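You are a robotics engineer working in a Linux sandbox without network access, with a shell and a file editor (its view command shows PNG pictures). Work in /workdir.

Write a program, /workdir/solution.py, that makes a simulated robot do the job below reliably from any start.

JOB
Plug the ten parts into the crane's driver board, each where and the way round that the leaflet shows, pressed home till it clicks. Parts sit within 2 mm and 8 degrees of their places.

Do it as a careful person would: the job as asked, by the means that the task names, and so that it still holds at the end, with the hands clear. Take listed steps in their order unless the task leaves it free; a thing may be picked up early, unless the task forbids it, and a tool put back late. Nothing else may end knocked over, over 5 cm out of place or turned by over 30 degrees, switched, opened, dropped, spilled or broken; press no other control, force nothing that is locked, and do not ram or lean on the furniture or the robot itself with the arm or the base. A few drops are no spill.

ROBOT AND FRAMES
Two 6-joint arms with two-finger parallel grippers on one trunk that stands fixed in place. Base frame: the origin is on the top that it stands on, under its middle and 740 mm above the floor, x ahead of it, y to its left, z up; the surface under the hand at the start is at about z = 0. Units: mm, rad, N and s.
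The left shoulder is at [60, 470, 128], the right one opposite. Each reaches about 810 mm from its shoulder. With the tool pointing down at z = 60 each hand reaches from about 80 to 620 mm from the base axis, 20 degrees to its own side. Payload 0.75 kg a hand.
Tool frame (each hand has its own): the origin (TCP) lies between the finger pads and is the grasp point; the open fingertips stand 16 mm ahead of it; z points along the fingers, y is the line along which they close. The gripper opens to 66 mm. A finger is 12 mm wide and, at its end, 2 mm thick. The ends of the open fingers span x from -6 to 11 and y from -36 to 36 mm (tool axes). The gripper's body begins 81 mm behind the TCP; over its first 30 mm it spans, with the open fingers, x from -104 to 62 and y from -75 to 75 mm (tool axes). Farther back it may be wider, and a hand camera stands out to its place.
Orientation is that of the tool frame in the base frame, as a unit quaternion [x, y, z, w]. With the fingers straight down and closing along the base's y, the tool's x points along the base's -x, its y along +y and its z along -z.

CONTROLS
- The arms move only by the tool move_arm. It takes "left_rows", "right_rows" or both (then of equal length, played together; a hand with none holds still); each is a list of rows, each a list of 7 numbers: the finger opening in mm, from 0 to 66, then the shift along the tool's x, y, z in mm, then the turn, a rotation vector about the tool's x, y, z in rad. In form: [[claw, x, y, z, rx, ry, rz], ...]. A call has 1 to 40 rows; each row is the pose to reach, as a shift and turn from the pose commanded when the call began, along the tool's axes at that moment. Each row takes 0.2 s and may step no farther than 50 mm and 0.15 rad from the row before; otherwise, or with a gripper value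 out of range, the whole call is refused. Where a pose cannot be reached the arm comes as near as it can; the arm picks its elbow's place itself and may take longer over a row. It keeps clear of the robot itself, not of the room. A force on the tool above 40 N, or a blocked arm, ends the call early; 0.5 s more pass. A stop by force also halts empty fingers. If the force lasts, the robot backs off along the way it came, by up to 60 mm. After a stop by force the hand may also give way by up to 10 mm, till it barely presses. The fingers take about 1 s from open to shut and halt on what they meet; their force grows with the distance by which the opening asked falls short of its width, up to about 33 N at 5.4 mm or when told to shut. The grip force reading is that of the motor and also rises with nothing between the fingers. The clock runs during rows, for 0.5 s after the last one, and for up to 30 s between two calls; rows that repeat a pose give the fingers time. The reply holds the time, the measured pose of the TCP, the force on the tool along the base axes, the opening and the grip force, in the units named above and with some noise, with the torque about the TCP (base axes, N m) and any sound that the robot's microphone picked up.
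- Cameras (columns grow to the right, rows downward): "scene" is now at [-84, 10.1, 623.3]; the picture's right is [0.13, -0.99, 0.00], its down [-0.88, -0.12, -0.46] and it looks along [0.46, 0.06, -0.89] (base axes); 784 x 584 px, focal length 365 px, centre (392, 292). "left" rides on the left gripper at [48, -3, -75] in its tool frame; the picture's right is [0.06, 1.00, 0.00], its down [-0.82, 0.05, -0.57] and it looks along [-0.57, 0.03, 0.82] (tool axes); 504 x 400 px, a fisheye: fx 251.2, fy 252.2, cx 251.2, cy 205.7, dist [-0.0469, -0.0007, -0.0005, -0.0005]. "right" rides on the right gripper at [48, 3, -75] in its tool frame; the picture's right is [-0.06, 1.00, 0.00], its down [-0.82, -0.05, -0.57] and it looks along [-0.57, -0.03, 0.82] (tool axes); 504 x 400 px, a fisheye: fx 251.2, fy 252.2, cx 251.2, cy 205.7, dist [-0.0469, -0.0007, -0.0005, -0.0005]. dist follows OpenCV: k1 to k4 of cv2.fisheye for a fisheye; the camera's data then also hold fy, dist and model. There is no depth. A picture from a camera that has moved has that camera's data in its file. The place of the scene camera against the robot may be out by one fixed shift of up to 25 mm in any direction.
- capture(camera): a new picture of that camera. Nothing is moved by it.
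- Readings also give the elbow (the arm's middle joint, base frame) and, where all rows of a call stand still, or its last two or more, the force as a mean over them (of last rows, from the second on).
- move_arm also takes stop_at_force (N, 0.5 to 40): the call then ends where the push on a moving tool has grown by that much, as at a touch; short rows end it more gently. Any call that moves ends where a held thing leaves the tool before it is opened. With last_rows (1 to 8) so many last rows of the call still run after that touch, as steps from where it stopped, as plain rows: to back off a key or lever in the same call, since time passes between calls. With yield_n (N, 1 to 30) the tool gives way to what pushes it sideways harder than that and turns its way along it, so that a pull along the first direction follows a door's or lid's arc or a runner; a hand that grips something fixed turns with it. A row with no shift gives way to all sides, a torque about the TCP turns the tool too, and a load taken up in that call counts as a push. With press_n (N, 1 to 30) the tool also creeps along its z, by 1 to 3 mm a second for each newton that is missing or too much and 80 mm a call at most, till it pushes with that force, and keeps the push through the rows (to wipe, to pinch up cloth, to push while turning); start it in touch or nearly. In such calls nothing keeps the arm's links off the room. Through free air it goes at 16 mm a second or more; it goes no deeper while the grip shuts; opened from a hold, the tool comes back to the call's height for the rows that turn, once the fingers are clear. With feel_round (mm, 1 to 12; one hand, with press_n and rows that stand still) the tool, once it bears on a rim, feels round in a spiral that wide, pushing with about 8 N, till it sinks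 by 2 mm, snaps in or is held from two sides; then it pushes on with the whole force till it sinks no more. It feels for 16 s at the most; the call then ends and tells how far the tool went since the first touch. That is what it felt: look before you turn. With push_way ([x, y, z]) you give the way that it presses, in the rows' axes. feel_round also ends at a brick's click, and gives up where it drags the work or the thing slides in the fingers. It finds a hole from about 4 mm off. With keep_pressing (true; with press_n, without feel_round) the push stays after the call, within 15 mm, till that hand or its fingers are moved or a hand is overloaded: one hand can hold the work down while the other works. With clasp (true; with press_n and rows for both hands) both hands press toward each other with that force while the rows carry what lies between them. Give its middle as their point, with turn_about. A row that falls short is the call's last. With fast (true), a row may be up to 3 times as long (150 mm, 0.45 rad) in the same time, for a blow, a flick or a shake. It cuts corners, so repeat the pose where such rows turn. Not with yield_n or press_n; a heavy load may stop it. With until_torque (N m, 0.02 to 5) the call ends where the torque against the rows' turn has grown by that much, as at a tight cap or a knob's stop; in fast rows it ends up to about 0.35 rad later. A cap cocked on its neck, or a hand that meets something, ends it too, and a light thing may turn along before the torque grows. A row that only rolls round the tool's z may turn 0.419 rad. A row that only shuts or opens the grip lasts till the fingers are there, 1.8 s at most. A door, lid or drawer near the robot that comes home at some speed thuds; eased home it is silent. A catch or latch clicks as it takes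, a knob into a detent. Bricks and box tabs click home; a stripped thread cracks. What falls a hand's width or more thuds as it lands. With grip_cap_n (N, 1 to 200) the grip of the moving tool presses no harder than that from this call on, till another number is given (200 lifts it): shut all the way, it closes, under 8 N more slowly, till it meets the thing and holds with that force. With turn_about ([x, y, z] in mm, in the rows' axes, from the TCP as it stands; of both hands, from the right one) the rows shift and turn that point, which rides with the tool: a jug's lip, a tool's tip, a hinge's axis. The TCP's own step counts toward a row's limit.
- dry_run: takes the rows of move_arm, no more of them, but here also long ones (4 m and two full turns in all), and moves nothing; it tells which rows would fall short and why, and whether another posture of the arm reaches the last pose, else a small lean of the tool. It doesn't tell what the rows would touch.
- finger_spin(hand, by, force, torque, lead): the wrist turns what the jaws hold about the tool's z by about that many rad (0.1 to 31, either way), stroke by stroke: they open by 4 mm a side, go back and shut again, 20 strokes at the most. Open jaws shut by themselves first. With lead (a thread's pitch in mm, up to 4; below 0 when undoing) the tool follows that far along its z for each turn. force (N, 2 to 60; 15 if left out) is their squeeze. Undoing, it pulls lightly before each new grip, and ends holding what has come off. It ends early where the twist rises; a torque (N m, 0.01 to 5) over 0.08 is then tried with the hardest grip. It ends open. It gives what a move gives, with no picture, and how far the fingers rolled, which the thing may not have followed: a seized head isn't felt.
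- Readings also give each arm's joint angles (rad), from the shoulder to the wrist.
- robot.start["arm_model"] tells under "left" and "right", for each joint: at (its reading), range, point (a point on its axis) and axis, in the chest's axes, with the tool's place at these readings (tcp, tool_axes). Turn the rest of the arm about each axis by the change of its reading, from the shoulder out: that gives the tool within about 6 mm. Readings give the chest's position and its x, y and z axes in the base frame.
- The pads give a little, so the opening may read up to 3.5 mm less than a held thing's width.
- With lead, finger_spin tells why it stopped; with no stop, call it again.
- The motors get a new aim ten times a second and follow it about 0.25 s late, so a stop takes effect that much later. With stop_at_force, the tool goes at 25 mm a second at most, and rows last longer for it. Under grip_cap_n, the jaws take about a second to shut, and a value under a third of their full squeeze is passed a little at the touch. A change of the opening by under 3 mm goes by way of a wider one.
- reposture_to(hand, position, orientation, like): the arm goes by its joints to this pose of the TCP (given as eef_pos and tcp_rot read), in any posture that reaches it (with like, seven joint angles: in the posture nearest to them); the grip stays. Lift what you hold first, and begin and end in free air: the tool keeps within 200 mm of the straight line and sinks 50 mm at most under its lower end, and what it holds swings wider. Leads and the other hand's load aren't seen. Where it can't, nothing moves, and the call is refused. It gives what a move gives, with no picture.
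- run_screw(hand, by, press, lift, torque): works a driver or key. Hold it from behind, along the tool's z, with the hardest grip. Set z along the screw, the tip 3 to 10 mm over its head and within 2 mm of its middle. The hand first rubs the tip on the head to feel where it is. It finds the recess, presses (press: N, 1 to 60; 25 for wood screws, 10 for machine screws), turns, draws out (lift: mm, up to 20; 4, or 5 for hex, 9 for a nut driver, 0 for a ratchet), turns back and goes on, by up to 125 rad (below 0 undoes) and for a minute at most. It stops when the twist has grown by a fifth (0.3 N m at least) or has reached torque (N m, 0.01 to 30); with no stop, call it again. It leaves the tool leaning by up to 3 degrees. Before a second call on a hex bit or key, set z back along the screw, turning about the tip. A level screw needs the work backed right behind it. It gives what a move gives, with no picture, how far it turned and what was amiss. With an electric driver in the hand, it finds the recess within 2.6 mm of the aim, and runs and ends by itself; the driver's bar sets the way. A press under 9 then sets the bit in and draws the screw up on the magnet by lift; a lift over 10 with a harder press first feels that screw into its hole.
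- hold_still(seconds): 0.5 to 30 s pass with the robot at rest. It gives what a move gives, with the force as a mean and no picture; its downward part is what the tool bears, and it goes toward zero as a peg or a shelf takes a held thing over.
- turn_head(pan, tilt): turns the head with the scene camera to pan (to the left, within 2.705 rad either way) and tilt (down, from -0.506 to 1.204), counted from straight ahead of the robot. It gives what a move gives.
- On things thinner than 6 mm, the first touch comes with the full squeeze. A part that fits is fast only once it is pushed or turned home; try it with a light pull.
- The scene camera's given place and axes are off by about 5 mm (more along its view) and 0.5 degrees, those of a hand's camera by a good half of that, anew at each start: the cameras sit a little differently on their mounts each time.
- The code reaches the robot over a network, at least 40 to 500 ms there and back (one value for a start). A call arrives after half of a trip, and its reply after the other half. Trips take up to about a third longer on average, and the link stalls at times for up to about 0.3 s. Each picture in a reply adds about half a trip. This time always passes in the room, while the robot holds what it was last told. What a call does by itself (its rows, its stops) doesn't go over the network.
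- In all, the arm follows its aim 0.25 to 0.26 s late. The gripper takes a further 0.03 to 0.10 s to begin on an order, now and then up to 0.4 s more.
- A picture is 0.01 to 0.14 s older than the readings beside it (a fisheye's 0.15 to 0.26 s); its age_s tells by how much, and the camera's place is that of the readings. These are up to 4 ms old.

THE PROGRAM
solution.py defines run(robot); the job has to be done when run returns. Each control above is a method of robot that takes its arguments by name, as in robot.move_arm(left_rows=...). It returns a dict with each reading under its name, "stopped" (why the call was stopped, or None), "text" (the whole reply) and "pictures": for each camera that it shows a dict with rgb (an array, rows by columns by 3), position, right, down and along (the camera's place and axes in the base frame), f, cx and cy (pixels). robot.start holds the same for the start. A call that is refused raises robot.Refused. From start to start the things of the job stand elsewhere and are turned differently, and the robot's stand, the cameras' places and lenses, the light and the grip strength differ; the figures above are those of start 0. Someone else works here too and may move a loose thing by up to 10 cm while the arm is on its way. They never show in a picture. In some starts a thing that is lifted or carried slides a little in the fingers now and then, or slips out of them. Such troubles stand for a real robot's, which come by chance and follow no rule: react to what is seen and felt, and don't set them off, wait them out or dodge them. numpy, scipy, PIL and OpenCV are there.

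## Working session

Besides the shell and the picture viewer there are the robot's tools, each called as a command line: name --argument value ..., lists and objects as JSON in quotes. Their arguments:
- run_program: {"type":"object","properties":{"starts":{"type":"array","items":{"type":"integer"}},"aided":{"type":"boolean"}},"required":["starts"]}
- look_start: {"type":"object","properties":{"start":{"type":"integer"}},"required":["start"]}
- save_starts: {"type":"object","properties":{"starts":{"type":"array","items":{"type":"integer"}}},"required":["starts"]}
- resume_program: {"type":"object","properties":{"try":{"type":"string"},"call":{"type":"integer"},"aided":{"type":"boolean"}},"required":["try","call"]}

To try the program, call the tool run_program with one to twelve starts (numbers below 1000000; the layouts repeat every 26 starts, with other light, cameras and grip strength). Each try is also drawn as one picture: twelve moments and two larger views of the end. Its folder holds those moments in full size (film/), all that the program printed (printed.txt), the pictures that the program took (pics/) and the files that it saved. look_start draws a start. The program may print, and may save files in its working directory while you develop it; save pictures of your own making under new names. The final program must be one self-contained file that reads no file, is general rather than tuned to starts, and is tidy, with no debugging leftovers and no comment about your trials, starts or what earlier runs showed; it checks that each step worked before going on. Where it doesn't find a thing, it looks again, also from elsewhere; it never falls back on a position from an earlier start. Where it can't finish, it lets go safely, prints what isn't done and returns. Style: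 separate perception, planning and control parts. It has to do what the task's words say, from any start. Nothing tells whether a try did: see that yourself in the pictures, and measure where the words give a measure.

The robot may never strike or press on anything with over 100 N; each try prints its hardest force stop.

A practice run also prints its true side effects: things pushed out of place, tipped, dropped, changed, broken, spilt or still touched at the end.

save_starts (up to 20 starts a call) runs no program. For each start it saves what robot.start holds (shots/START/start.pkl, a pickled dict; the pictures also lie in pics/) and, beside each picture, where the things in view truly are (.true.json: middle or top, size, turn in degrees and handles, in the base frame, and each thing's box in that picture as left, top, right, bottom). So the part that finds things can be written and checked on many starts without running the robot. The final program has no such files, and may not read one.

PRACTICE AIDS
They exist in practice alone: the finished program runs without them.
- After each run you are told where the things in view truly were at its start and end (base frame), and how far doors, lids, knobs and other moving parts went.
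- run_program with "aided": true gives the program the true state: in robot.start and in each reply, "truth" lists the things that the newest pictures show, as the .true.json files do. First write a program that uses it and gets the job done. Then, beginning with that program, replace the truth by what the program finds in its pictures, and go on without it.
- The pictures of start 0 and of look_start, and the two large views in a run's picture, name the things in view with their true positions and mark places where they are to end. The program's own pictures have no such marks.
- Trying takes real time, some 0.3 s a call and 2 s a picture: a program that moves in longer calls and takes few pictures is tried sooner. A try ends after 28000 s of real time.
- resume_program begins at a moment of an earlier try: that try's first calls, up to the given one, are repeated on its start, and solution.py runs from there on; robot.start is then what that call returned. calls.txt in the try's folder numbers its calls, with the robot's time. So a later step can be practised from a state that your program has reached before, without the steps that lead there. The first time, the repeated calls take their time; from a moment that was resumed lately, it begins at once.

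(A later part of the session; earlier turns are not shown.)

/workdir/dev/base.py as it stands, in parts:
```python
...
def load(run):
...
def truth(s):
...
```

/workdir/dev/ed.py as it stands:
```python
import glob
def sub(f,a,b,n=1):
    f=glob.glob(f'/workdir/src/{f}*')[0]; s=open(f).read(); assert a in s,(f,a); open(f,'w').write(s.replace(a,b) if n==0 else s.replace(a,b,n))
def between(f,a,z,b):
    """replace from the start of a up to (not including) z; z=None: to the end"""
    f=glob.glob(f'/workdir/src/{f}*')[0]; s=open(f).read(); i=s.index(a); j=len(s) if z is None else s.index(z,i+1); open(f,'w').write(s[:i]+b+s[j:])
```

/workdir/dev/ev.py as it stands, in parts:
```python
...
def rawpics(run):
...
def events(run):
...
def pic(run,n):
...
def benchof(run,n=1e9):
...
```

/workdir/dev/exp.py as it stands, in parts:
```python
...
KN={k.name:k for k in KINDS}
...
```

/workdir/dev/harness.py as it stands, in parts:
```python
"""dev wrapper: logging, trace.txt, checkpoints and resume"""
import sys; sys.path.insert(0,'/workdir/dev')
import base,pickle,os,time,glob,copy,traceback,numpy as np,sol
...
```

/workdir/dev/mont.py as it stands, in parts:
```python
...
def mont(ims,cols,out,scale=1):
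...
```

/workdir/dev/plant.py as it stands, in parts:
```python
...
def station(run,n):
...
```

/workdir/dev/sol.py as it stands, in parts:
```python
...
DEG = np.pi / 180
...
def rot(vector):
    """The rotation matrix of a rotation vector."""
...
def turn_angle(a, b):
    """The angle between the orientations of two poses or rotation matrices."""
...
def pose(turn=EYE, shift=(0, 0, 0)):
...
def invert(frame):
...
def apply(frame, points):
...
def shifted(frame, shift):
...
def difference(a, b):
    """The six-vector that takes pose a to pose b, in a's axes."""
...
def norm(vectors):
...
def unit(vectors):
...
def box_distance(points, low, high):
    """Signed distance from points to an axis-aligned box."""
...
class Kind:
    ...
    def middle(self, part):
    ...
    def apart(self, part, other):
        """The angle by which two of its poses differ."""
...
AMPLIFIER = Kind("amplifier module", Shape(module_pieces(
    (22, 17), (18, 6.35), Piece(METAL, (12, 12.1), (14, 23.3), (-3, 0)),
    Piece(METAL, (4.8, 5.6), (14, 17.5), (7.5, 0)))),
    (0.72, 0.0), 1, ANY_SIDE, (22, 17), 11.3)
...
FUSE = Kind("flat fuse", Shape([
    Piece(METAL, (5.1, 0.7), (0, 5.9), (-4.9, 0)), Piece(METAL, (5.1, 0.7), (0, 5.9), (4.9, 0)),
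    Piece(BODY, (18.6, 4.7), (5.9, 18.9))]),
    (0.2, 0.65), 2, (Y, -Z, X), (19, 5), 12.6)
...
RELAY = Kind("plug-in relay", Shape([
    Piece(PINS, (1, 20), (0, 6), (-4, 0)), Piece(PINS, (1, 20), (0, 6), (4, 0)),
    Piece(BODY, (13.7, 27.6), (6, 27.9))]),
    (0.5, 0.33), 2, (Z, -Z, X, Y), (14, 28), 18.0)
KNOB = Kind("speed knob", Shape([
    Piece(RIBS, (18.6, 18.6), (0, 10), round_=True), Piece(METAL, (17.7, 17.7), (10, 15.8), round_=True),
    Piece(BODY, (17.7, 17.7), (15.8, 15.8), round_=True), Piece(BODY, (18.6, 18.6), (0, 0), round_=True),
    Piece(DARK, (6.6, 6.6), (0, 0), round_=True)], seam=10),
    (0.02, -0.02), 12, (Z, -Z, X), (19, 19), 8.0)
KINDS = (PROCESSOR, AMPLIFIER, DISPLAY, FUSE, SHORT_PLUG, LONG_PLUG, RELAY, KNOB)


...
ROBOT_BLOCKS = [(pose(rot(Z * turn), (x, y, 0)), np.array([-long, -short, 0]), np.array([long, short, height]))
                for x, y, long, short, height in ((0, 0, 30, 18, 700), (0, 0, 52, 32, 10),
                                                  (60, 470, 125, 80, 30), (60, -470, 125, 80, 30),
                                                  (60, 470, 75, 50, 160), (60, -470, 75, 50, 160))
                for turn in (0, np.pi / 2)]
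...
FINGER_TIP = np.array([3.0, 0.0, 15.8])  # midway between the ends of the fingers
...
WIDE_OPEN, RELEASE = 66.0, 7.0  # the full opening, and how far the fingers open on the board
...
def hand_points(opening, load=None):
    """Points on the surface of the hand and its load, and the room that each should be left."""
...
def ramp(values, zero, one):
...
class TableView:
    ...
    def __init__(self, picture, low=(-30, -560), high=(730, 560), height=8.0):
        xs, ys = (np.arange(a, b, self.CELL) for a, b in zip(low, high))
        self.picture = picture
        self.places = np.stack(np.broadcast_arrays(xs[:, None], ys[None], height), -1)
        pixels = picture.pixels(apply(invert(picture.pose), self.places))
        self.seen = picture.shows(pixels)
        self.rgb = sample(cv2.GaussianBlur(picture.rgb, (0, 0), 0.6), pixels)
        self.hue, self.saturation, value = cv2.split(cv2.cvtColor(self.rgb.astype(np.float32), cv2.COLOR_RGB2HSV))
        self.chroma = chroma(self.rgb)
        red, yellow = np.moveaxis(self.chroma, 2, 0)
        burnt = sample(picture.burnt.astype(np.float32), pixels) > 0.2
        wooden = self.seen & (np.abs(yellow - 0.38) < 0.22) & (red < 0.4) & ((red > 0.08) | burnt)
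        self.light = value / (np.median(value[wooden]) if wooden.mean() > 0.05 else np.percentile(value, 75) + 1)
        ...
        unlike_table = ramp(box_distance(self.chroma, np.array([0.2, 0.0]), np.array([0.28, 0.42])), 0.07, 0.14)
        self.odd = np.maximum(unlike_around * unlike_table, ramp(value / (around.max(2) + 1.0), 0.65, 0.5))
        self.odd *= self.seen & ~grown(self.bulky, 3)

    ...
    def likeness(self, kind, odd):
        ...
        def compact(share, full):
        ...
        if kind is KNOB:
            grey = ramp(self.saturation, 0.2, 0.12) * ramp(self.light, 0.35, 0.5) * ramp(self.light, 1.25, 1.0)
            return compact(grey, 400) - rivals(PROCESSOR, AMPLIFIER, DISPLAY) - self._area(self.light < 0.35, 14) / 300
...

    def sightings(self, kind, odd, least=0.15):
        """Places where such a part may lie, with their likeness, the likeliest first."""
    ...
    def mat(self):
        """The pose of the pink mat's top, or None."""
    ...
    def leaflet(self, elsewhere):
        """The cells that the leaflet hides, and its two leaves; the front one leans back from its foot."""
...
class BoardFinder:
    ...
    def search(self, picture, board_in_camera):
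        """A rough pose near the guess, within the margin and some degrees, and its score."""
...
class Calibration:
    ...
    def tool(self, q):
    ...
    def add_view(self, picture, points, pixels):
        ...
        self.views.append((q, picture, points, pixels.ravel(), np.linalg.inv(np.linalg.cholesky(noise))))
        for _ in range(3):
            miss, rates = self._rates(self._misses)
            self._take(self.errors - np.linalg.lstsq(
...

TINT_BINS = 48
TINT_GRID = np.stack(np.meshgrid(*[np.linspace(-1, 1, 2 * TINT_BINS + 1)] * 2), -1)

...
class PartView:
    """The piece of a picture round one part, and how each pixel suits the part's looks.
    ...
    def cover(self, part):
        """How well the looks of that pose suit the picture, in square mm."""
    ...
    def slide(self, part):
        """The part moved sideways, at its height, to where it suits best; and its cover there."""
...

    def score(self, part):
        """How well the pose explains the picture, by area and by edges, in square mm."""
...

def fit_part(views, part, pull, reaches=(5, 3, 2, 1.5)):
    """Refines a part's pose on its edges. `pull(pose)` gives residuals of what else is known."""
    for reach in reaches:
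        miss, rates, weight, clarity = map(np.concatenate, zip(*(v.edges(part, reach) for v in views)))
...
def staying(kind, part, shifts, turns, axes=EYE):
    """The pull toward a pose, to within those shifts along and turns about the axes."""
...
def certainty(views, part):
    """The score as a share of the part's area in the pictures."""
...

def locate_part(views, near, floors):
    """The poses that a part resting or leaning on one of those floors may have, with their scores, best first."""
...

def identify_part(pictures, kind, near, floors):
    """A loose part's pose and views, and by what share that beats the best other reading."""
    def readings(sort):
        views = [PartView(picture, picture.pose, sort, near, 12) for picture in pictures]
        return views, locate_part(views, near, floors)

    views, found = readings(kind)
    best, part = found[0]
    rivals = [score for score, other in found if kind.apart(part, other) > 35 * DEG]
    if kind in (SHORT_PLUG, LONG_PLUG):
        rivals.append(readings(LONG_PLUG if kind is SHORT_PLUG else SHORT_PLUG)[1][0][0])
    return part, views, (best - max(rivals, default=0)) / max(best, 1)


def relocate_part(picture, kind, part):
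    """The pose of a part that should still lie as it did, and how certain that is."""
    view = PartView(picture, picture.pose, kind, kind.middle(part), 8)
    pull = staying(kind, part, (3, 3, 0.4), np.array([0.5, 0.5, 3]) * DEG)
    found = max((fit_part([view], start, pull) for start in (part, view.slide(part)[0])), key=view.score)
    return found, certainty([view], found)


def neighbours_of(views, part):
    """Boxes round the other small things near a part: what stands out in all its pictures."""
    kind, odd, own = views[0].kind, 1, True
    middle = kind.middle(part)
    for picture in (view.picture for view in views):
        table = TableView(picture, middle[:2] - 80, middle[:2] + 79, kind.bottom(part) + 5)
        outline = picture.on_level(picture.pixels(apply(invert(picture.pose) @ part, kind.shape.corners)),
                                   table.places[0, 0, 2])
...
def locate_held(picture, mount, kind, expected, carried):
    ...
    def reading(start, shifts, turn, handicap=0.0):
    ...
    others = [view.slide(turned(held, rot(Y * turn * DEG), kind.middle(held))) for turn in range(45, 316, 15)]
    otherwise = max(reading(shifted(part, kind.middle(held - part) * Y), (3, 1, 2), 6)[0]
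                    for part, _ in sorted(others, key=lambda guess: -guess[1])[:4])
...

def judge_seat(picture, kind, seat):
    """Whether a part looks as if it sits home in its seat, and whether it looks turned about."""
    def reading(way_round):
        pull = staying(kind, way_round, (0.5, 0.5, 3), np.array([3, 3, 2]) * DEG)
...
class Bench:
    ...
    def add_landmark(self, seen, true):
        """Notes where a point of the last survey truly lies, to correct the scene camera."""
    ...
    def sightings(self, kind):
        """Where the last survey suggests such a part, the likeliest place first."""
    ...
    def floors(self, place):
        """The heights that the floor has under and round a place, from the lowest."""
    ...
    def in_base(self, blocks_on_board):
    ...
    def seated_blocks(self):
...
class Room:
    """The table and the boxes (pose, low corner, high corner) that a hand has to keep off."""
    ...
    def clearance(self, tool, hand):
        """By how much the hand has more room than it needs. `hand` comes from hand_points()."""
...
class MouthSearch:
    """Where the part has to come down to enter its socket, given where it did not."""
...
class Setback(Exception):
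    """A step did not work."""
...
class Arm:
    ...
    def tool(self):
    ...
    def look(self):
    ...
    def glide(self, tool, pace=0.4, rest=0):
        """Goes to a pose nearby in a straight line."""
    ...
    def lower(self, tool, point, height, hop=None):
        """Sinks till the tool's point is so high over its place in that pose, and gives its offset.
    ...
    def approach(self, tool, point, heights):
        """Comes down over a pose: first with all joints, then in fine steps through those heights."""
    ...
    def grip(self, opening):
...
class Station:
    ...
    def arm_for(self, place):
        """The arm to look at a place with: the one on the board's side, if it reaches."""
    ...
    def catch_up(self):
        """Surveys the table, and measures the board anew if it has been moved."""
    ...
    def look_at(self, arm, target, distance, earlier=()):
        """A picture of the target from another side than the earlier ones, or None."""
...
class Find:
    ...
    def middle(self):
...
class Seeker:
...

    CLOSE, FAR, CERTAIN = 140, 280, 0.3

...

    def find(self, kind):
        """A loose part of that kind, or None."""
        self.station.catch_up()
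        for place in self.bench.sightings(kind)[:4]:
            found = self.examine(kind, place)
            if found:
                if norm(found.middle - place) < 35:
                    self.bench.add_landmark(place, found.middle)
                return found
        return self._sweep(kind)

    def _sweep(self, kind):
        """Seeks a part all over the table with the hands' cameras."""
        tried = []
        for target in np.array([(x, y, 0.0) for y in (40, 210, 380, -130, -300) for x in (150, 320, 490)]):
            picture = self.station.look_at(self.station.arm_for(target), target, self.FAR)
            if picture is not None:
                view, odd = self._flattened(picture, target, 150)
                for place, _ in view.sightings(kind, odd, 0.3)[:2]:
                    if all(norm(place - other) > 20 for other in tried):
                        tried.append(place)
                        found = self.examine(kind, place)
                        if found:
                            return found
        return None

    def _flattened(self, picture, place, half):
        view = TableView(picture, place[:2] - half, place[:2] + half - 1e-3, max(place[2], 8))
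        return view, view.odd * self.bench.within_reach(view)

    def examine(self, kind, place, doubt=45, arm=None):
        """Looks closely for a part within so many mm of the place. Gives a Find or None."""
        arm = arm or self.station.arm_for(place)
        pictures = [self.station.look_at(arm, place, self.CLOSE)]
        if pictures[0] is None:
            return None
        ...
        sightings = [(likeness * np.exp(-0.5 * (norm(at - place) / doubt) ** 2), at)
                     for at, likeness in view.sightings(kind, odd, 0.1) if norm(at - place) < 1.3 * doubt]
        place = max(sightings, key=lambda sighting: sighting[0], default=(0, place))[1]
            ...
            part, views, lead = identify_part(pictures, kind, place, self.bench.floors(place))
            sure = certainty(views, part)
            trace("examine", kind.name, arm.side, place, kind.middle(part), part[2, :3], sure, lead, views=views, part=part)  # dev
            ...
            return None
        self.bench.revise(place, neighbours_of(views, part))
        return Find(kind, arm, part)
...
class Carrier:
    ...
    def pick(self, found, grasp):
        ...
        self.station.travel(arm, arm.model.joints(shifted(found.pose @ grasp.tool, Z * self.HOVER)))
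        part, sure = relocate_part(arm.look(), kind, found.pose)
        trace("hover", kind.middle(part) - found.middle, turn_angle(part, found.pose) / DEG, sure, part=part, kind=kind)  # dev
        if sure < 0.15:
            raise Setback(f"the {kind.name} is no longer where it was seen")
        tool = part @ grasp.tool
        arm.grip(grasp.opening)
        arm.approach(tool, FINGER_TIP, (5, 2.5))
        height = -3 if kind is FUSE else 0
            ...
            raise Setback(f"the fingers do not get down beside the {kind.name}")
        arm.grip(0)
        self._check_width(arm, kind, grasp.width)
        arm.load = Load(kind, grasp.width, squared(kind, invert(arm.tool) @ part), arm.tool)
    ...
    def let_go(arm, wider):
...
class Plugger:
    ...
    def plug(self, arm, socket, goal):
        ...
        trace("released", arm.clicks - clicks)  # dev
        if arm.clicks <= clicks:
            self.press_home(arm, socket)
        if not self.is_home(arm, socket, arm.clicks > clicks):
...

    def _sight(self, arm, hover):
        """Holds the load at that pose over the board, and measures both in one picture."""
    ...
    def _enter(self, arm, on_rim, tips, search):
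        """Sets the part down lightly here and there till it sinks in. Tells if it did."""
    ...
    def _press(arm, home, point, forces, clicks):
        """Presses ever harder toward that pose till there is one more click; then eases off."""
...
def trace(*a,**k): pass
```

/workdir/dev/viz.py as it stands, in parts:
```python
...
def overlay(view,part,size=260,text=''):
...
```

```bash
cd /workdir && cat > /tmp/e.py <<'E'
import sys; sys.path.insert(0,'/workdir/dev')
from ed import *
between('24','    def score(self, part):','\n\ndef fit_part','''    def edge_match(self, part):
        """How well each bit of the part's edges shows where that pose has it, and its weight."""
        miss, _, weight, clarity = self.edges(part, 1.5)
        return clarity * np.exp(-(miss / 0.9) ** 2), weight + 1e-9

    def score(self, part):
        """How well the pose explains the picture, by area and by edges, in square mm."""
        match, weight = self.edge_match(part)
        return self.cover(part) + 3 * weight @ (match - 0.2)

    def own_colour(self):
        """The square mm that have the colour of the part's body."""
        return np.sum(self.suits[BODY] > 0.5) / self.scale ** 2
''')
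sub('24','''def locate_part(views, near, floors):''','''def evidence(views, part):
    """How clearly the part shows in that pose, going mainly by its edges."""
    edges = np.mean([match @ weight / weight.sum() for match, weight in (view.edge_match(part) for view in views)])
    return edges + 0.1 * certainty(views, part)


def locate_part(views, near, floors):''')
sub('24','''TINT_BINS = 48
''','''FAINT, CLEAR = 0.21, 0.29  # levels of evidence()
TINT_BINS = 48
''')
between('24','def identify_part','def neighbours_of','''def identify_part(pictures, kind, near, floors):
    """A loose part's pose and views, and by what share that beats the best other reading.

    The other readings are the same part lying otherwise, and other kinds of part in its place.
    """
    def views_as(sort, slack):
        return [PartView(picture, picture.pose, sort, near, slack) for picture in pictures]

    views = views_as(kind, 12)
    (best, part), *others = locate_part(views, near, floors)
    rivals = [score for score, other in others if kind.apart(part, other) > 35 * DEG]
    for sort in MISTAKEN_FOR.get(kind, ()):
        rival_views = views_as(sort, 12)
        if min(view.own_colour() for view in rival_views) > 40:
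            rivals += [score for score, other in locate_part(rival_views, near, floors)
                       if box_distance(apply(invert(other), kind.middle(part)), sort.shape.low, sort.shape.high) < 3]
    return part, views, (best - max(rivals, default=0)) / max(best, 1)


def relocate_part(picture, kind, part):
    """The pose of a part that should still lie as it did; None if it does not."""
    view = PartView(picture, picture.pose, kind, kind.middle(part), 8)
    pull = staying(kind, part, (3, 3, 0.4), np.array([0.5, 0.5, 3]) * DEG)
    found = max((fit_part([view], start, pull) for start in (part, view.slide(part)[0])), key=view.score)
    trace("hover", kind.middle(found - part), turn_angle(part, found) / DEG, evidence([view], found), part=found, kind=kind)  # dev
    return found if evidence([view], found) > FAINT else None


''')
sub('24','''    def views_as(sort, slack):
        return [PartView(picture, picture.pose, sort, near, slack) for picture in pictures]

    views = views_as(kind, 12)''','''    def views_as(sort):
        return [PartView(picture, picture.pose, sort, near, 12) for picture in pictures]

    views = views_as(kind)''')
sub('24','views_as(sort, 12)','views_as(sort)')
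sub('24','''TINT_BINS = 48
''','''MISTAKEN_FOR = {SHORT_PLUG: (LONG_PLUG,), LONG_PLUG: (SHORT_PLUG,), AMPLIFIER: (DISPLAY, PROCESSOR),
                FUSE: (DISPLAY,), KNOB: (AMPLIFIER,)}
TINT_BINS = 48
''')
between('24','    otherwise = max(reading(','\n\ndef judge_seat','''    otherwise, other = max((reading(shifted(part, kind.middle(held - part) * Y), (3, 1, 2), 6)
                            for part, _ in sorted(others, key=lambda guess: -guess[1])[:4]),
                           key=lambda option: option[0])
    trace("  readings", readings[0][0], sure, otherwise, evidence([view], held), evidence([view], other))  # dev
    if otherwise > max(sure + 0.28, 0.5) and evidence([view], other) > CLEAR:
        return None
    return held if evidence([view], held) > FAINT else expected
''')
between('43','        part, sure = relocate_part','            raise Setback(f"the {kind.name} is no longer','''        part = relocate_part(arm.look(), kind, found.pose)
        if part is None:
''')
sub('10','''KINDS = (PROCESSOR, AMPLIFIER, DISPLAY, FUSE, SHORT_PLUG, LONG_PLUG, RELAY, KNOB)
''','''KINDS = (PROCESSOR, AMPLIFIER, DISPLAY, FUSE, SHORT_PLUG, LONG_PLUG, RELAY, KNOB)  # dev
''')
E
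python3 /tmp/e.py; cat dev/survey_test.py | head -40; cat dev/refit.py; cat dev/knobt.py | head -30
```

```text
from exp import *
from viz import *
import glob
ims=[];SC={k:([],[]) for k in KINDS};M=[];LF=[];t0=time.time();N=len(glob.glob('shots/*'))
for s in range(N):
    st=pickle.load(open(f'shots/{s}/start.pkl','rb')); d=st['pictures']['scene']; p=Picture(d,white_balance(d)); T=base.truth(s)
    m,l,b=([t for t in T if n in t['name']][0] for n in ('antis','leafl','socketed'))
    p.pose=shifted(p.pose,[*(b['centre'][:2]-rough_board(p)[:2,3]),0]); v=TableView(p); mat=v.mat(); hid,lb=v.leaflet(v.covered_by((mat,-MAT_HALF,MAT_HALF),4) if mat is not None else v.pink); cloth,hb=v.heap()
    M.append([*(mat[:2,3]-m['centre'][:2]),wrap(2*(heading(mat[:,0])-m['yaw']*DEG))/2/DEG] if mat is not None else [99]*3)
    if lb: f=lb[0][0]; c=apply(f,[0,(lb[0][1][1]+lb[0][2][1])/2,0]); LF.append([*(c[:2]-l['centre'][:2]),heading(f[:,0])/DEG-90-l['yaw'],lb[0][2][1]-lb[0][1][1]])
    else: LF.append([0]*4)
    odd=v.odd*~hid*~grown(cloth,5)*~v.covered_by((rough_board(p),*PLATE),4)*(norm(v.places[...,:2])>62)*(abs(v.places[...,1])<450)*(v.places[...,0]<690); bad=[]
    im=v.rgb[...,::-1].copy(); im[hid|v.bulky]//=2; im[odd>.6]=(255,0,255)
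    for k in KINDS:
        C=np.array([t['centre'] for t in T if t['name']==k.name]).reshape(-1,3); S=v.sightings(k,odd); hit=[len(C) and norm(C-x)[:].min()<25 for x,_ in S]
        if sum(hit[:len(C)])<len(C): bad.append((k.name[:7],[(round(float(sc),2),'T' if h else tuple(x[:2].astype(int).tolist())) for (x,sc),h in zip(S[:3],hit)]))
        for (x,sc),h in zip(S,hit): SC[k][0 if h else 1].append(sc)
    if bad: print(s,str(bad).replace(' ',''))
    ims.append(im[::-1,::-1])
print((time.time()-t0)/N)
for k,(a,b) in SC.items(): print(k.name,len(a),np.percentile(a,[0,10,50]),len(b),np.percentile(b+[0],[50,90,100]))
M=np.array(M);LF=np.array(LF);print('mat',M.mean(0),M.std(0),abs(M).max(0),abs(M).argmax(0)); print('leaf',np.median(LF,0),LF.min(0),LF.max(0),LF.argmin(0),LF.argmax(0))
mont([ims[int(i)] for i in sys.argv[1:]],3,'/tmp/a.png',.85)
"""refit the examine events: ./py dev/refit.py 'glob' [kind]; prints those that change"""
from ev import *
ims=[];T=[];low=0;N=0
for r in sorted(glob.glob('/workdir/runs/'+sys.argv[1])):
    run=r.split('/')[-1]
    for e in events(run):
        if e['tag']!='examine' or (len(sys.argv)>2 and sys.argv[2] not in e['kind']): continue
        k=KN[e['kind']]; P=[pic(run,n) for n in e['views']]; place=e['a'][2]; t0=time.time()
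        part,V,lead=identify_part(P,k,place,benchof(run,e['n']).floors(place)); T.append(time.time()-t0); s=certainty(V,part); s0,l0=e['a'][-2:]
        d=norm(k.middle(part)-k.middle(e['part'])); a=k.apart(part,e['part'])/DEG if k is not KNOB else np.arccos(min(1,part[:3,2]@e['part'][:3,2]))/DEG; N+=1
        if max(s,s0)>.15 and (d>1.5 or a>5 or abs(s-s0)>.15 or (lead<.06)!=(l0<.06)):
            print(run,e['n'],k.name[:9],len(P),'d %.1f a %.0f sure %.2f>%.2f lead %.2f>%.2f'%(d,a,s0,s,l0,lead),'tilt %.0f>%.0f'%(np.arccos(e['part'][2,2])/DEG,np.arccos(part[2,2])/DEG))
            if d>1.5 or a>5: ims+=[overlay(PartView(p,p.pose,k,k.middle(part),5),part,170,f"{run[9:]} {e['n']}") for p in P[:2]]
print(N,'time',np.mean(T),np.max(T))
if ims: mont(ims[:48],8,sys.argv[3] if len(sys.argv)>3 else '/tmp/a.png')
from ev import *
K=pickle.load(open('dev/K.pkl','rb')); ims=[]
def benchof(run):
    st=pickle.load(open(sorted(glob.glob(f'runs/{run}/state_*.pkl'),key=lambda f:int(f.split('_')[-1][:-4]))[-1],'rb')); b=Bench(); vars(b).update(st['bench']); return b
for name,P,c,fl in K:
    t0=time.time(); F=benchof('012_start'+name.split(':')[0]).floors(c) if ':' in name else [pose(shift=(*c[:2],fl))]
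    part,V,lead=identify_part(P,KNOB,c,F); print(name,len(F),KNOB.middle(part),part[:3,2],round(certainty(V,part),2),round(lead,2),round(time.time()-t0,1))
    for p in P[:2]: ims.append(overlay(PartView(p,p.pose,KNOB,c,3),part,200,name))
for run in ('012_start7','012_start14','012_start4'):
    for e in [e for e in events(run) if e['tag']=='held' and e['kind']=='speed knob'][:4]:
        p=pic(run,e['look']); a,b=(locate_held(p,e['mount'],KNOB,e['expected'],s) for s in (1,0)); print(run,e['n'],difference(e['expected'],a[0]),round(a[1],2),difference(e['expected'],b[0]),round(b[1],2))
        ims.append(overlay(PartView(p,e['mount'],KNOB,KNOB.middle(a[0]),3),b[0],200,run[9:]))
mont(ims,6,'/tmp/a.png')
```

```bash
cd /workdir && ./py dev/survey_test.py 0 | cut -c1-200; cat > /tmp/e.py <<'E'
import sys; sys.path.insert(0,'/workdir/dev')
from ed import *
sub('21','''        self.odd = np.maximum(unlike_around * unlike_table, ramp(value / (around.max(2) + 1.0), 0.65, 0.5))
''','''        shade = value / (around.max(2) + 1.0) - 0.22 * ramp(self.saturation, 0.24, 0.16)
        self.odd = np.maximum(unlike_around * unlike_table, ramp(shade, 0.65, 0.5))
''')
sub('21','ramp(self.saturation, 0.2, 0.12) * ramp(self.light, 0.35, 0.5)','ramp(self.saturation, 0.24, 0.15) * ramp(self.light, 0.35, 0.5)')
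E
python3 /tmp/e.py; ./py dev/survey_test.py 0 2 21 | cut -c1-200; ./py /tmp/t.py >/dev/null; ./py - <<'E'
from ev import *
from plant import station
S=station('019_start41',489); v=S.bench.view
print([(p.round(),round(float(l),2)) for p,l in v.sightings(KNOB,S.bench.odd,0.02)])
E
```

```text
2 [('flatfu',[(0.41,(122,160)),(0.4,(534,368)),(0.32,(174,162))]),('speedk',[(0.6,(262,16)),(0.51,(-30,176)),(0.48,(462,16))])]
5 [('amplifi',[(0.72,'T'),(0.47,(530,-288)),(0.46,'T')])]
7 [('amplifi',[(0.83,'T'),(0.46,(548,-260)),(0.44,(600,-132))]),('speedk',[(0.76,(590,-228)),(0.66,'T'),(0.25,(-14,228))])]
8 [('speedk',[(0.69,(544,-20)),(0.66,'T'),(0.51,(260,-148))])]
10 [('amplifi',[(0.91,'T'),(0.5,(534,268)),(0.49,'T')]),('speedk',[(0.74,(644,-196)),(0.45,(552,196)),(0.44,'T')])]
12 [('speedk',[(0.79,(624,-152)),(0.7,'T'),(0.29,(436,-12))])]
13 [('amplifi',[(0.5,'T'),(0.49,(528,208)),(0.48,(572,-382))]),('longte',[(0.79,(612,4)),(0.66,'T'),(0.37,(586,30))])]
15 [('amplifi',[(0.77,'T'),(0.49,(628,-126)),(0.47,(542,-254))]),('speedk',[(0.82,(608,-220)),(0.69,'T'),(0.19,(336,-416))])]
16 [('amplifi',[(0.49,(506,-316)),(0.45,(592,-212)),(0.43,(550,-202))]),('display',[(0.26,(470,-116)),(0.16,'T')])]
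18 [('amplifi',[(0.6,'T'),(0.46,(572,-364)),(0.45,'T')])]
20 [('flatfu',[(0.34,(500,-92)),(0.26,(522,-94)),(0.2,(514,-174))]),('speedk',[(0.81,(590,-204)),(0.62,'T'),(0.29,(-24,226))])]
22 [('longte',[(0.81,(608,34)),(0.79,'T'),(0.39,(586,52))]),('speedk',[(0.8,(586,-238)),(0.67,'T'),(0.6,(632,66))])]
24 [('plug-in',[(0.83,'T'),(0.23,(388,-284)),(0.22,'T')])]
25 [('plug-in',[(0.68,(470,-42)),(0.65,'T')])]
26 [('amplifi',[(0.67,'T'),(0.48,(628,-438)),(0.47,(664,-336))])]
29 [('longte',[(0.65,(614,164)),(0.64,'T'),(0.61,(452,-270))])]
31 [('amplifi',[(0.78,'T'),(0.49,(566,184)),(0.45,(596,-174))])]
33 [('amplifi',[(0.86,'T'),(0.5,(540,250)),(0.48,(614,-372))]),('longte',[(0.64,(620,196)),(0.47,'T'),(0.36,(228,-42))])]
34 [('amplifi',[(0.79,'T'),(0.47,(644,-200)),(0.47,'T')])]
36 [('speedk',[(0.71,(644,-236)),(0.49,(554,194)),(0.39,'T')])]
38 [('speedk',[(0.82,(618,-244)),(0.66,'T'),(0.17,(402,-414))])]
40 [('speedk',[(0.84,(590,106)),(0.63,'T'),(0.34,(532,-34))])]
41 [('amplifi',[(0.74,'T'),(0.47,(606,-258)),(0.47,(660,-120))])]
43 [('plug-in',[(0.75,'T')]),('speedk',[(0.7,(602,-186)),(0.56,'T'),(0.17,(398,-410))])]
44 [('amplifi',[(0.55,'T'),(0.46,(614,-318)),(0.43,'T')])]
45 [('plug-in',[(0.76,(520,-328)),(0.69,(330,-264)),(0.19,(608,-104))])]
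0.29212390858194104
processor module 46 [0.29 0.66 0.75] 0 [0. 0. 0.]
amplifier module 93 [0.18 0.43 0.72] 247 [0.38 0.48 0.51]
display module 58 [0.16 0.34 0.56] 5 [0.21 0.24 0.26]
flat fuse 44 [0.53 0.63 0.81] 155 [0.21 0.34 0.69]
short terminal plug 46 [0.65 0.7  0.75] 77 [0.48 0.61 0.71]
long terminal plug 46 [0.41 0.5  0.75] 71 [0.37 0.62 0.81]
plug-in relay 88 [0.22 0.54 0.77] 51 [0.21 0.33 0.76]
speed knob 45 [0.39 0.6  0.67] 152 [0.25 0.58 0.84]
mat [-1.18 -0.94 -1.9 ] [ 2.15  2.96 13.14] [ 7.  8. 90.] [42  4 42]
leaf [-93.55  -2.92   0.   398.67] [-106.31 -123.08   -1.      0.  ] [  0.    47.35   2.   456.87] [44 18  5 13] [13  8 17 43]
2 [('flatfu',[(0.41,(122,160)),(0.4,(534,368)),(0.32,(174,162))]),('speedk',[(0.59,(262,16)),(0.54,(-30,176)),(0.48,(462,16))])]
5 [('amplifi',[(0.72,'T'),(0.47,(530,-288)),(0.46,'T')])]
7 [('amplifi',[(0.83,'T'),(0.47,(548,-260)),(0.43,(600,-132))]),('speedk',[(0.76,(590,-228)),(0.72,'T'),(0.29,(-14,228))])]
10 [('amplifi',[(0.91,'T'),(0.5,(536,270)),(0.49,'T')]),('speedk',[(0.73,(644,-196)),(0.47,'T'),(0.43,(552,196))])]
12 [('speedk',[(0.77,(630,-154)),(0.77,'T'),(0.36,(436,-12))])]
13 [('amplifi',[(0.5,'T'),(0.49,(528,208)),(0.48,(572,-382))]),('longte',[(0.79,(612,4)),(0.66,'T'),(0.37,(586,30))])]
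15 [('amplifi',[(0.77,'T'),(0.51,(630,-126)),(0.47,(542,-254))]),('speedk',[(0.82,(608,-220)),(0.72,'T'),(0.23,(336,-416))])]
16 [('amplifi',[(0.49,(506,-316)),(0.45,(592,-212)),(0.42,'T')]),('display',[(0.26,(470,-116)),(0.16,'T')])]
18 [('amplifi',[(0.6,'T'),(0.46,(574,-366)),(0.45,'T')])]
20 [('flatfu',[(0.34,(500,-92)),(0.26,(522,-94)),(0.2,(514,-174))]),('speedk',[(0.82,(590,-204)),(0.77,'T'),(0.33,(-26,226))])]
22 [('longte',[(0.81,(608,34)),(0.79,'T'),(0.39,(586,52))]),('speedk',[(0.81,(586,-236)),(0.7,'T'),(0.58,(632,66))])]
24 [('plug-in',[(0.83,'T'),(0.23,(388,-284)),(0.22,'T')])]
25 [('plug-in',[(0.68,(470,-42)),(0.65,'T')])]
26 [('amplifi',[(0.67,'T'),(0.48,(628,-438)),(0.47,(666,-338))])]
29 [('longte',[(0.65,(614,164)),(0.64,'T'),(0.61,(452,-270))])]
31 [('amplifi',[(0.78,'T'),(0.49,(568,186)),(0.45,(596,-174))])]
33 [('amplifi',[(0.86,'T'),(0.5,(540,250)),(0.47,(614,-372))]),('longte',[(0.64,(620,196)),(0.47,'T'),(0.36,(228,-42))])]
34 [('amplifi',[(0.79,'T'),(0.48,(644,-200)),(0.47,'T')])]
36 [('speedk',[(0.7,(644,-236)),(0.5,(554,194)),(0.42,'T')])]
38 [('speedk',[(0.82,(618,-244)),(0.77,'T'),(0.2,(402,-414))])]
40 [('speedk',[(0.8,(590,106)),(0.65,'T'),(0.45,(622,-52))])]
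41 [('amplifi',[(0.74,'T'),(0.47,(606,-258)),(0.47,(660,-120))])]
43 [('plug-in',[(0.75,'T')]),('speedk',[(0.7,(602,-186)),(0.59,'T'),(0.2,(398,-410))])]
44 [('amplifi',[(0.55,'T'),(0.46,(614,-318)),(0.43,(670,-182))])]
45 [('plug-in',[(0.76,(520,-328)),(0.69,(330,-264)),(0.19,(608,-104))])]
0.2884943174279254
processor module 46 [0.29 0.66 0.75] 0 [0. 0. 0.]
amplifier module 93 [0.18 0.43 0.72] 257 [0.38 0.48 0.51]
display module 58 [0.16 0.34 0.56] 5 [0.21 0.24 0.26]
flat fuse 44 [0.53 0.63 0.81] 155 [0.21 0.34 0.69]
short terminal plug 46 [0.65 0.7  0.75] 77 [0.48 0.61 0.71]
long terminal plug 46 [0.41 0.5  0.75] 71 [0.37 0.62 0.81]
plug-in relay 88 [0.22 0.54 0.77] 51 [0.21 0.33 0.76]
speed knob 46 [0.27 0.65 0.72] 183 [0.28 0.57 0.82]
mat [-1.18 -0.94 -1.9 ] [ 2.15  2.96 13.14] [ 7.  8. 90.] [42  4 42]
leaf [-93.55  -2.92   0.   398.67] [-106.31 -123.08   -1.      0.  ] [  0.    47.35   2.   456.87] [44 18  5 13] [13  8 17 43]
[(array([278.,  22.,   8.]), 0.49), (array([384.,  -6.,   8.]), 0.17), (array([ 344., -402.,    8.]), 0.13), (array([390., 272.,   8.]), 0.1), (array([388., 338.,   8.]), 0.07), (array([204.,  72.,   8.]), 0.04), (array([202.,  22.,   8.]), 0.03), (array([392., 196.,   8.]), 0.03)]
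```

```bash
cd /workdir && cat > dev/surv2.py <<'E'
from ev import *
from plant import station
SC={k:([],[]) for k in KINDS}; LF=[]; M=[]
for r in sorted(glob.glob('/workdir/runs/'+sys.argv[1])):
    run=r.split('/')[-1]; s=int(run.split('start')[1]); T=base.truth(s%26)+base.truth(s%26+26 if s%26<20 else s%26)
    n=min(int(f.split('_')[-1][:-4]) for f in glob.glob(r+'/state_*')); n=min(k for k,(d,_) in rawpics(run).items() if k>n and d.get('model')!='fisheye')
    b=station(run,n).bench; off=np.r_[(b.board[:3,3]-[t for t in T if 'socketed' in t['name']][0]['centre'])[:2],0]; bad=[]
    for k in KINDS:
        C=np.unique(np.array([t['centre'] for t in T if t['name']==k.name]).reshape(-1,3),axis=0)+off; S=b.view.sightings(k,b.odd,0.1); hit=[len(C) and norm(C-x).min()<25 for x,_ in S]; N=1+(k in(RELAY,AMPLIFIER))
        if sum(hit[:N])<N: bad.append((k.name[:7],[(round(float(sc),2),'T' if h else tuple(x[:2].astype(int).tolist())) for (x,sc),h in zip(S[:3],hit)]))
        for (x,sc),h in zip(S,hit): SC[k][0 if h else 1].append(sc)
    if bad: print(run,str(bad).replace(' ',''))
    l=[t for t in T if 'leafl' in t['name']][0]; m=[t for t in T if 'antis' in t['name']][0]; L=pose(rot(Z*(l['yaw']+90)*DEG),np.r_[l['centre'][:2],0]+off); f,lo,hi=b.leaflet[0]
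    LF.append([*(apply(invert(L)@f,lo)[:2]-(-96,-210)),*(apply(invert(L)@f,hi*Y)[:2]-(-96,210))]); M.append((b.mat[:3,3]-off-m['centre'])[:2] if b.mat is not None else (99,99))
for k,(a,b) in SC.items(): print(k.name,len(a),np.percentile(a,[0,10,50]),len(b),np.percentile(b+[0],[50,90,100]))
LF=np.array(LF); M=np.array(M); print('leaf',LF.mean(0),LF.min(0),LF.max(0),'mat',M.mean(0),M.min(0),M.max(0))
E
./py dev/surv2.py '01[69]_*'
```

```text
016_start16 [('display',[(0.26,(468,-122)),(0.18,'T')])]
016_start20 [('flatfu',[(0.33,(500,-86)),(0.25,(522,-88)),(0.21,(514,-168))])]
019_start24 [('plug-in',[(0.82,'T'),(0.24,(388,-284)),(0.23,'T')])]
019_start41 [('amplifi',[(0.79,'T'),(0.35,(400,-444)),(0.28,'T')])]
019_start42 [('display',[(0.23,(464,-120)),(0.22,'T'),(0.18,'T')])]
processor module 22 [0.35 0.6  0.74] 0 [0. 0. 0.]
amplifier module 46 [0.13 0.33 0.68] 35 [0.24 0.38 0.46]
display module 30 [0.17 0.22 0.53] 3 [0.18 0.25 0.26]
flat fuse 21 [0.64 0.67 0.82] 82 [0.18 0.29 0.68]
short terminal plug 22 [0.64 0.69 0.75] 22 [0.49 0.59 0.6 ]
long terminal plug 22 [0.5  0.59 0.74] 22 [0.4  0.52 0.64]
plug-in relay 44 [0.23 0.56 0.76] 6 [0.24 0.3  0.31]
speed knob 22 [0.57 0.69 0.73] 49 [0.17 0.28 0.4 ]
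leaf [ 0.25 -1.37  2.57 -1.26] [ -4.95 -14.17  -5.86  -4.17] [9.19 6.4  9.06 4.69] mat [-1.71  0.46] [-7.19 -4.32] [4.42 9.24]
```

```bash
cd /workdir && cat > /tmp/e.py <<'E'
import sys; sys.path.insert(0,'/workdir/dev')
from ed import *
between('42','    def find(self','    def _flattened','''    def find(self, kind):
        """A loose part of that kind, or None. After each false trail the table is surveyed anew."""
        tried = []
        for _ in range(self.TRAILS):
            self.station.catch_up()
            place = next(self._untried(self.bench.sightings(kind), tried), None)
            if place is None:
                break
            if found := self.examine(kind, place):
                if norm(found.middle - place) < 35:
                    self.bench.add_landmark(place, found.middle)
                return found
        return self._sweep(kind)

    def _sweep(self, kind):
        """Seeks a part all over the table with the hands' cameras."""
        tried = []
        for target in np.array([(x, y, 0.0) for y in (40, 210, 380, -130, -300) for x in (150, 320, 490)]):
            picture = self.station.look_at(self.station.arm_for(target), target, self.FAR)
            if picture is not None:
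                view, odd = self._flattened(picture, target, 150)
                for place in self._untried([at for at, _ in view.sightings(kind, odd, 0.3)[:2]], tried):
                    if found := self.examine(kind, place):
                        return found
        return None

    @staticmethod
    def _untried(places, tried):
        """Hands out the places that are not yet among those tried, and adds each to them."""
        for place in places:
            if all(norm(place - other) > 20 for other in tried):
                tried.append(place)
                yield place

''')
sub('42','CLOSE, FAR, CERTAIN = 140, 280, 0.3','CLOSE, FAR, TRAILS = 140, 280, 6')
between('42','            sure = certainty(views, part)','        self.bench.revise','''            sure = min(evidence(views, part), certainty(views, part))
            trace("examine", kind.name, arm.side, place, kind.middle(part), part[2, :3], sure, lead, views=views, part=part)  # dev
            if sure < 0.6 * CLEAR or lead < -0.1:
                return None
            place = kind.middle(part)
            if picture is None or (sure > CLEAR and lead > 0.06):
                break
        if sure < CLEAR or lead < 0:
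            return None
''')
sub('21','def sightings(self, kind, odd, least=0.15)','def sightings(self, kind, odd, least=0.1)')
sub('42','view.sightings(kind, odd, 0.1)','view.sightings(kind, odd)')
E
python3 /tmp/e.py; cat > dev/refit.py <<'E'
"""refit the examine events: ./py dev/refit.py 'glob' [kind]; prints those that change"""
from ev import *
ims=[];T=[];N=0
for r in sorted(glob.glob('/workdir/runs/'+sys.argv[1])):
    run=r.split('/')[-1]
    for e in events(run):
        if e['tag']!='examine' or (len(sys.argv)>2 and not re.search(sys.argv[2],e['kind'])): continue
        k=KN[e['kind']]; P=[pic(run,n) for n in e['views']]; place=e['a'][2]; t0=time.time()
        part,V,lead=identify_part(P,k,place,benchof(run,e['n']).floors(place)); T.append(time.time()-t0); s=min(certainty(V,part),evidence(V,part)); s0,l0=e['a'][-2:]
        d=norm(k.middle(part)-k.middle(e['part'])); a=k.apart(part,e['part'])/DEG if k is not KNOB else np.arccos(min(1,part[:3,2]@e['part'][:3,2]))/DEG; N+=1
        if max(s,s0)>.15 and (d>1.5 or a>5 or s<.33 or lead<.06 or l0<.06):
            print(run,e['n'],k.name[:9],len(P),'d %.1f a %.0f sure %.2f>%.2f lead %.2f>%.2f'%(d,a,s0,s,l0,lead),'tilt %.0f>%.0f'%(np.arccos(e['part'][2,2])/DEG,np.arccos(part[2,2])/DEG))
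            if d>1.5 or a>5: ims+=[overlay(PartView(p,p.pose,k,k.middle(part),5),part,170,f"{run[9:]} {e['n']}") for p in P[:2]]
print(N,'time',np.mean(T),np.max(T))
if ims: mont(ims[:48],8,sys.argv[3] if len(sys.argv)>3 else '/tmp/a.png')
E
./py dev/refit.py '019*' > /tmp/r1 & sleep 3; ./py dev/refit.py '016*' . /tmp/b.png; wait; cat /tmp/r1
```

```text
016_start18 126 amplifier 2 d 0.0 a 0 sure 0.55>0.55 lead 0.00>0.00 tilt 180>180
016_start18 129 amplifier 3 d 0.0 a 0 sure 0.54>0.54 lead 0.00>0.00 tilt 180>180
016_start18 135 amplifier 4 d 0.0 a 0 sure 0.49>0.49 lead 0.01>0.01 tilt 180>180
016_start18 145 amplifier 2 d 0.0 a 0 sure 0.58>0.57 lead 0.01>0.01 tilt 180>180
016_start18 148 amplifier 3 d 0.0 a 0 sure 0.54>0.51 lead 0.00>0.00 tilt 180>180
016_start18 154 amplifier 4 d 0.0 a 0 sure 0.52>0.50 lead 0.06>0.06 tilt 180>180
016_start18 164 amplifier 2 d 0.0 a 0 sure 0.59>0.55 lead 0.00>0.00 tilt 180>180
016_start18 167 amplifier 3 d 0.0 a 0 sure 0.56>0.52 lead 0.00>0.00 tilt 180>180
016_start18 173 amplifier 4 d 0.0 a 0 sure 0.54>0.50 lead 0.00>0.00 tilt 180>180
016_start20 173 flat fuse 2 d 0.0 a 0 sure 0.90>0.49 lead 0.06>0.06 tilt 122>122
016_start20 199 flat fuse 2 d 0.0 a 0 sure 0.98>0.51 lead 0.06>0.06 tilt 114>114
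016_start20 201 flat fuse 3 d 0.0 a 0 sure 1.04>0.52 lead 0.00>0.00 tilt 65>65
016_start20 203 flat fuse 4 d 0.0 a 0 sure 0.98>0.54 lead 0.03>0.03 tilt 115>115
016_start3 237 flat fuse 2 d 0.0 a 0 sure 0.94>0.45 lead 0.05>0.05 tilt 116>116
016_start3 239 flat fuse 3 d 0.0 a 0 sure 0.92>0.43 lead 0.05>0.05 tilt 116>116
016_start3 379 plug-in r 2 d 0.0 a 0 sure 0.96>0.51 lead 0.04>0.04 tilt 61>61
209 time 1.872903547788921 6.31586217880249
019_start29 566 plug-in r 2 d 0.0 a 0 sure 0.99>0.54 lead 0.06>0.06 tilt 61>61
019_start30 192 amplifier 2 d 0.0 a 0 sure 0.31>0.31 lead 0.29>0.29 tilt 83>83
019_start41 519 speed kno 2 d 0.0 a 0 sure 0.63>0.25 lead 0.11>0.11 tilt 90>90
019_start41 543 speed kno 2 d 0.0 a 0 sure 0.52>0.20 lead 0.01>0.01 tilt 65>65
019_start41 545 speed kno 3 d 0.0 a 0 sure 0.46>0.19 lead 0.10>0.10 tilt 111>111
019_start41 572 speed kno 2 d 0.0 a 0 sure 0.58>0.21 lead 0.04>0.04 tilt 114>114
019_start41 574 speed kno 3 d 0.0 a 0 sure 0.57>0.20 lead 0.01>0.01 tilt 69>69
019_start41 576 speed kno 4 d 0.0 a 0 sure 0.48>0.20 lead 0.08>0.08 tilt 90>90
019_start42 152 amplifier 2 d 0.0 a 0 sure 0.31>0.31 lead 0.13>-4.06 tilt 162>162
019_start42 174 amplifier 2 d 0.0 a 0 sure 0.29>0.28 lead 0.05>-3.14 tilt 142>142
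019_start42 176 amplifier 3 d 0.0 a 0 sure 0.16>0.16 lead 0.01>-5.33 tilt 175>175
019_start44 127 amplifier 2 d 0.0 a 0 sure 0.55>0.55 lead 0.01>0.01 tilt 180>180
019_start44 131 amplifier 3 d 0.0 a 0 sure 0.54>0.53 lead 0.01>0.01 tilt 180>180
019_start44 149 amplifier 4 d 0.0 a 0 sure 0.51>0.48 lead 0.01>0.01 tilt 180>180
019_start6 154 amplifier 2 d 0.0 a 0 sure 0.46>0.33 lead 0.31>0.31 tilt 0>0
245 time 1.8085652039975537 6.293468236923218
```

```bash
cd /workdir && cat > /tmp/e.py <<'E'
import sys; sys.path.insert(0,'/workdir/dev')
from ed import *
sub('42','certainty(views, part))','certainty(views, part) + 0.15)')
between('43','        arm.grip(grasp.opening)\n','        arm.grip(0)\n        self._check_width','''        if not any(self._straddle(arm, tool, opening, -3 if kind is FUSE else 0)
                   for opening in (grasp.opening, grasp.width + 6, grasp.width + 3)):
            raise Setback(f"the fingers do not get down beside the {kind.name}")
''')
sub('43','''    @staticmethod
    def _check_width''','''    @staticmethod
    def _straddle(arm, tool, opening, height):
        """Brings the fingers down to a pose, aiming so high over it. Tells if nothing was in their way."""
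        if apply(arm.tool - tool, FINGER_TIP)[2] < 25:
            arm.glide(shifted(arm.tool, Z * 8))
        arm.grip(opening)
        arm.approach(tool, FINGER_TIP, (5, 2.5))
        for _ in range(3):
            short = arm.lower(tool, FINGER_TIP, height)[2]
            if short < 2:
                break
            height -= min(short - 1, 3)
        trace("at grasp", difference(tool, arm.tool)[:3], short, opening)  # dev
        return short < 4

    @staticmethod
    def _check_width''')
between('44','        for _ in range(3):\n            before = load.pose','        if arm.clicks <= clicks:\n            self.press_home','''        silent = 0
        for _ in range(4):
            before = load.pose
            self._sight(arm, shifted(seat, Z * (socket.depth + self.HOVER)))
            if search is None or norm((load.pose - before)[:3, 3]) > 0.8:
                search = MouthSearch(unit(np.cross(arm.tool[:3, 1], Z)[:2]))
            tips, home = load.pose[:3, 3], self.bench.board @ seat @ invert(load.pose)
            if self._enter(arm, shifted(home, Z * socket.depth), tips, search):
                self._press(arm, home, tips, self.HAND_FORCES, clicks)
                offset, silent = apply(arm.tool - home, tips), silent + 1
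                if arm.clicks > clicks or (silent > 1 and norm(offset[:2]) < 1.4 and offset[2] < 2.6):
                    break
        else:
            raise Setback(f"the {load.kind.name} does not go in")
        self.carrier.let_go(arm, self._room_to_open(arm))
        trace("released", arm.clicks - clicks)  # dev
''')
sub('44','''    def _sight(self''','''    def _room_to_open(self, arm):
        """By how much the fingers can open without meeting the parts that are already in."""
        room = Room(self.bench.in_base(self.bench.seated_blocks()) + ROBOT_BLOCKS)
        clear = itertools.takewhile(lambda wider: room.clearance(arm.tool, hand_points(arm.load.width + wider)) > 2.5,
                                    RELEASE + np.arange(3, 13, 3))
        return max(clear, default=RELEASE)

    def _sight(self''')
E
python3 /tmp/e.py; ./mk "limit=1000,setup='Job.SETBACKS=4;Job.ROUNDS=1'"; ./py dev/heldt.py 2>&1 | tail -12
```

```text
Traceback (most recent call last):
  File "/workdir/dev/heldt.py", line 4, in <module>
    for r in sorted(glob.glob('/workdir/runs/'+sys.argv[1])):
                                               ~~~~~~~~^^^
IndexError: list index out of range
```

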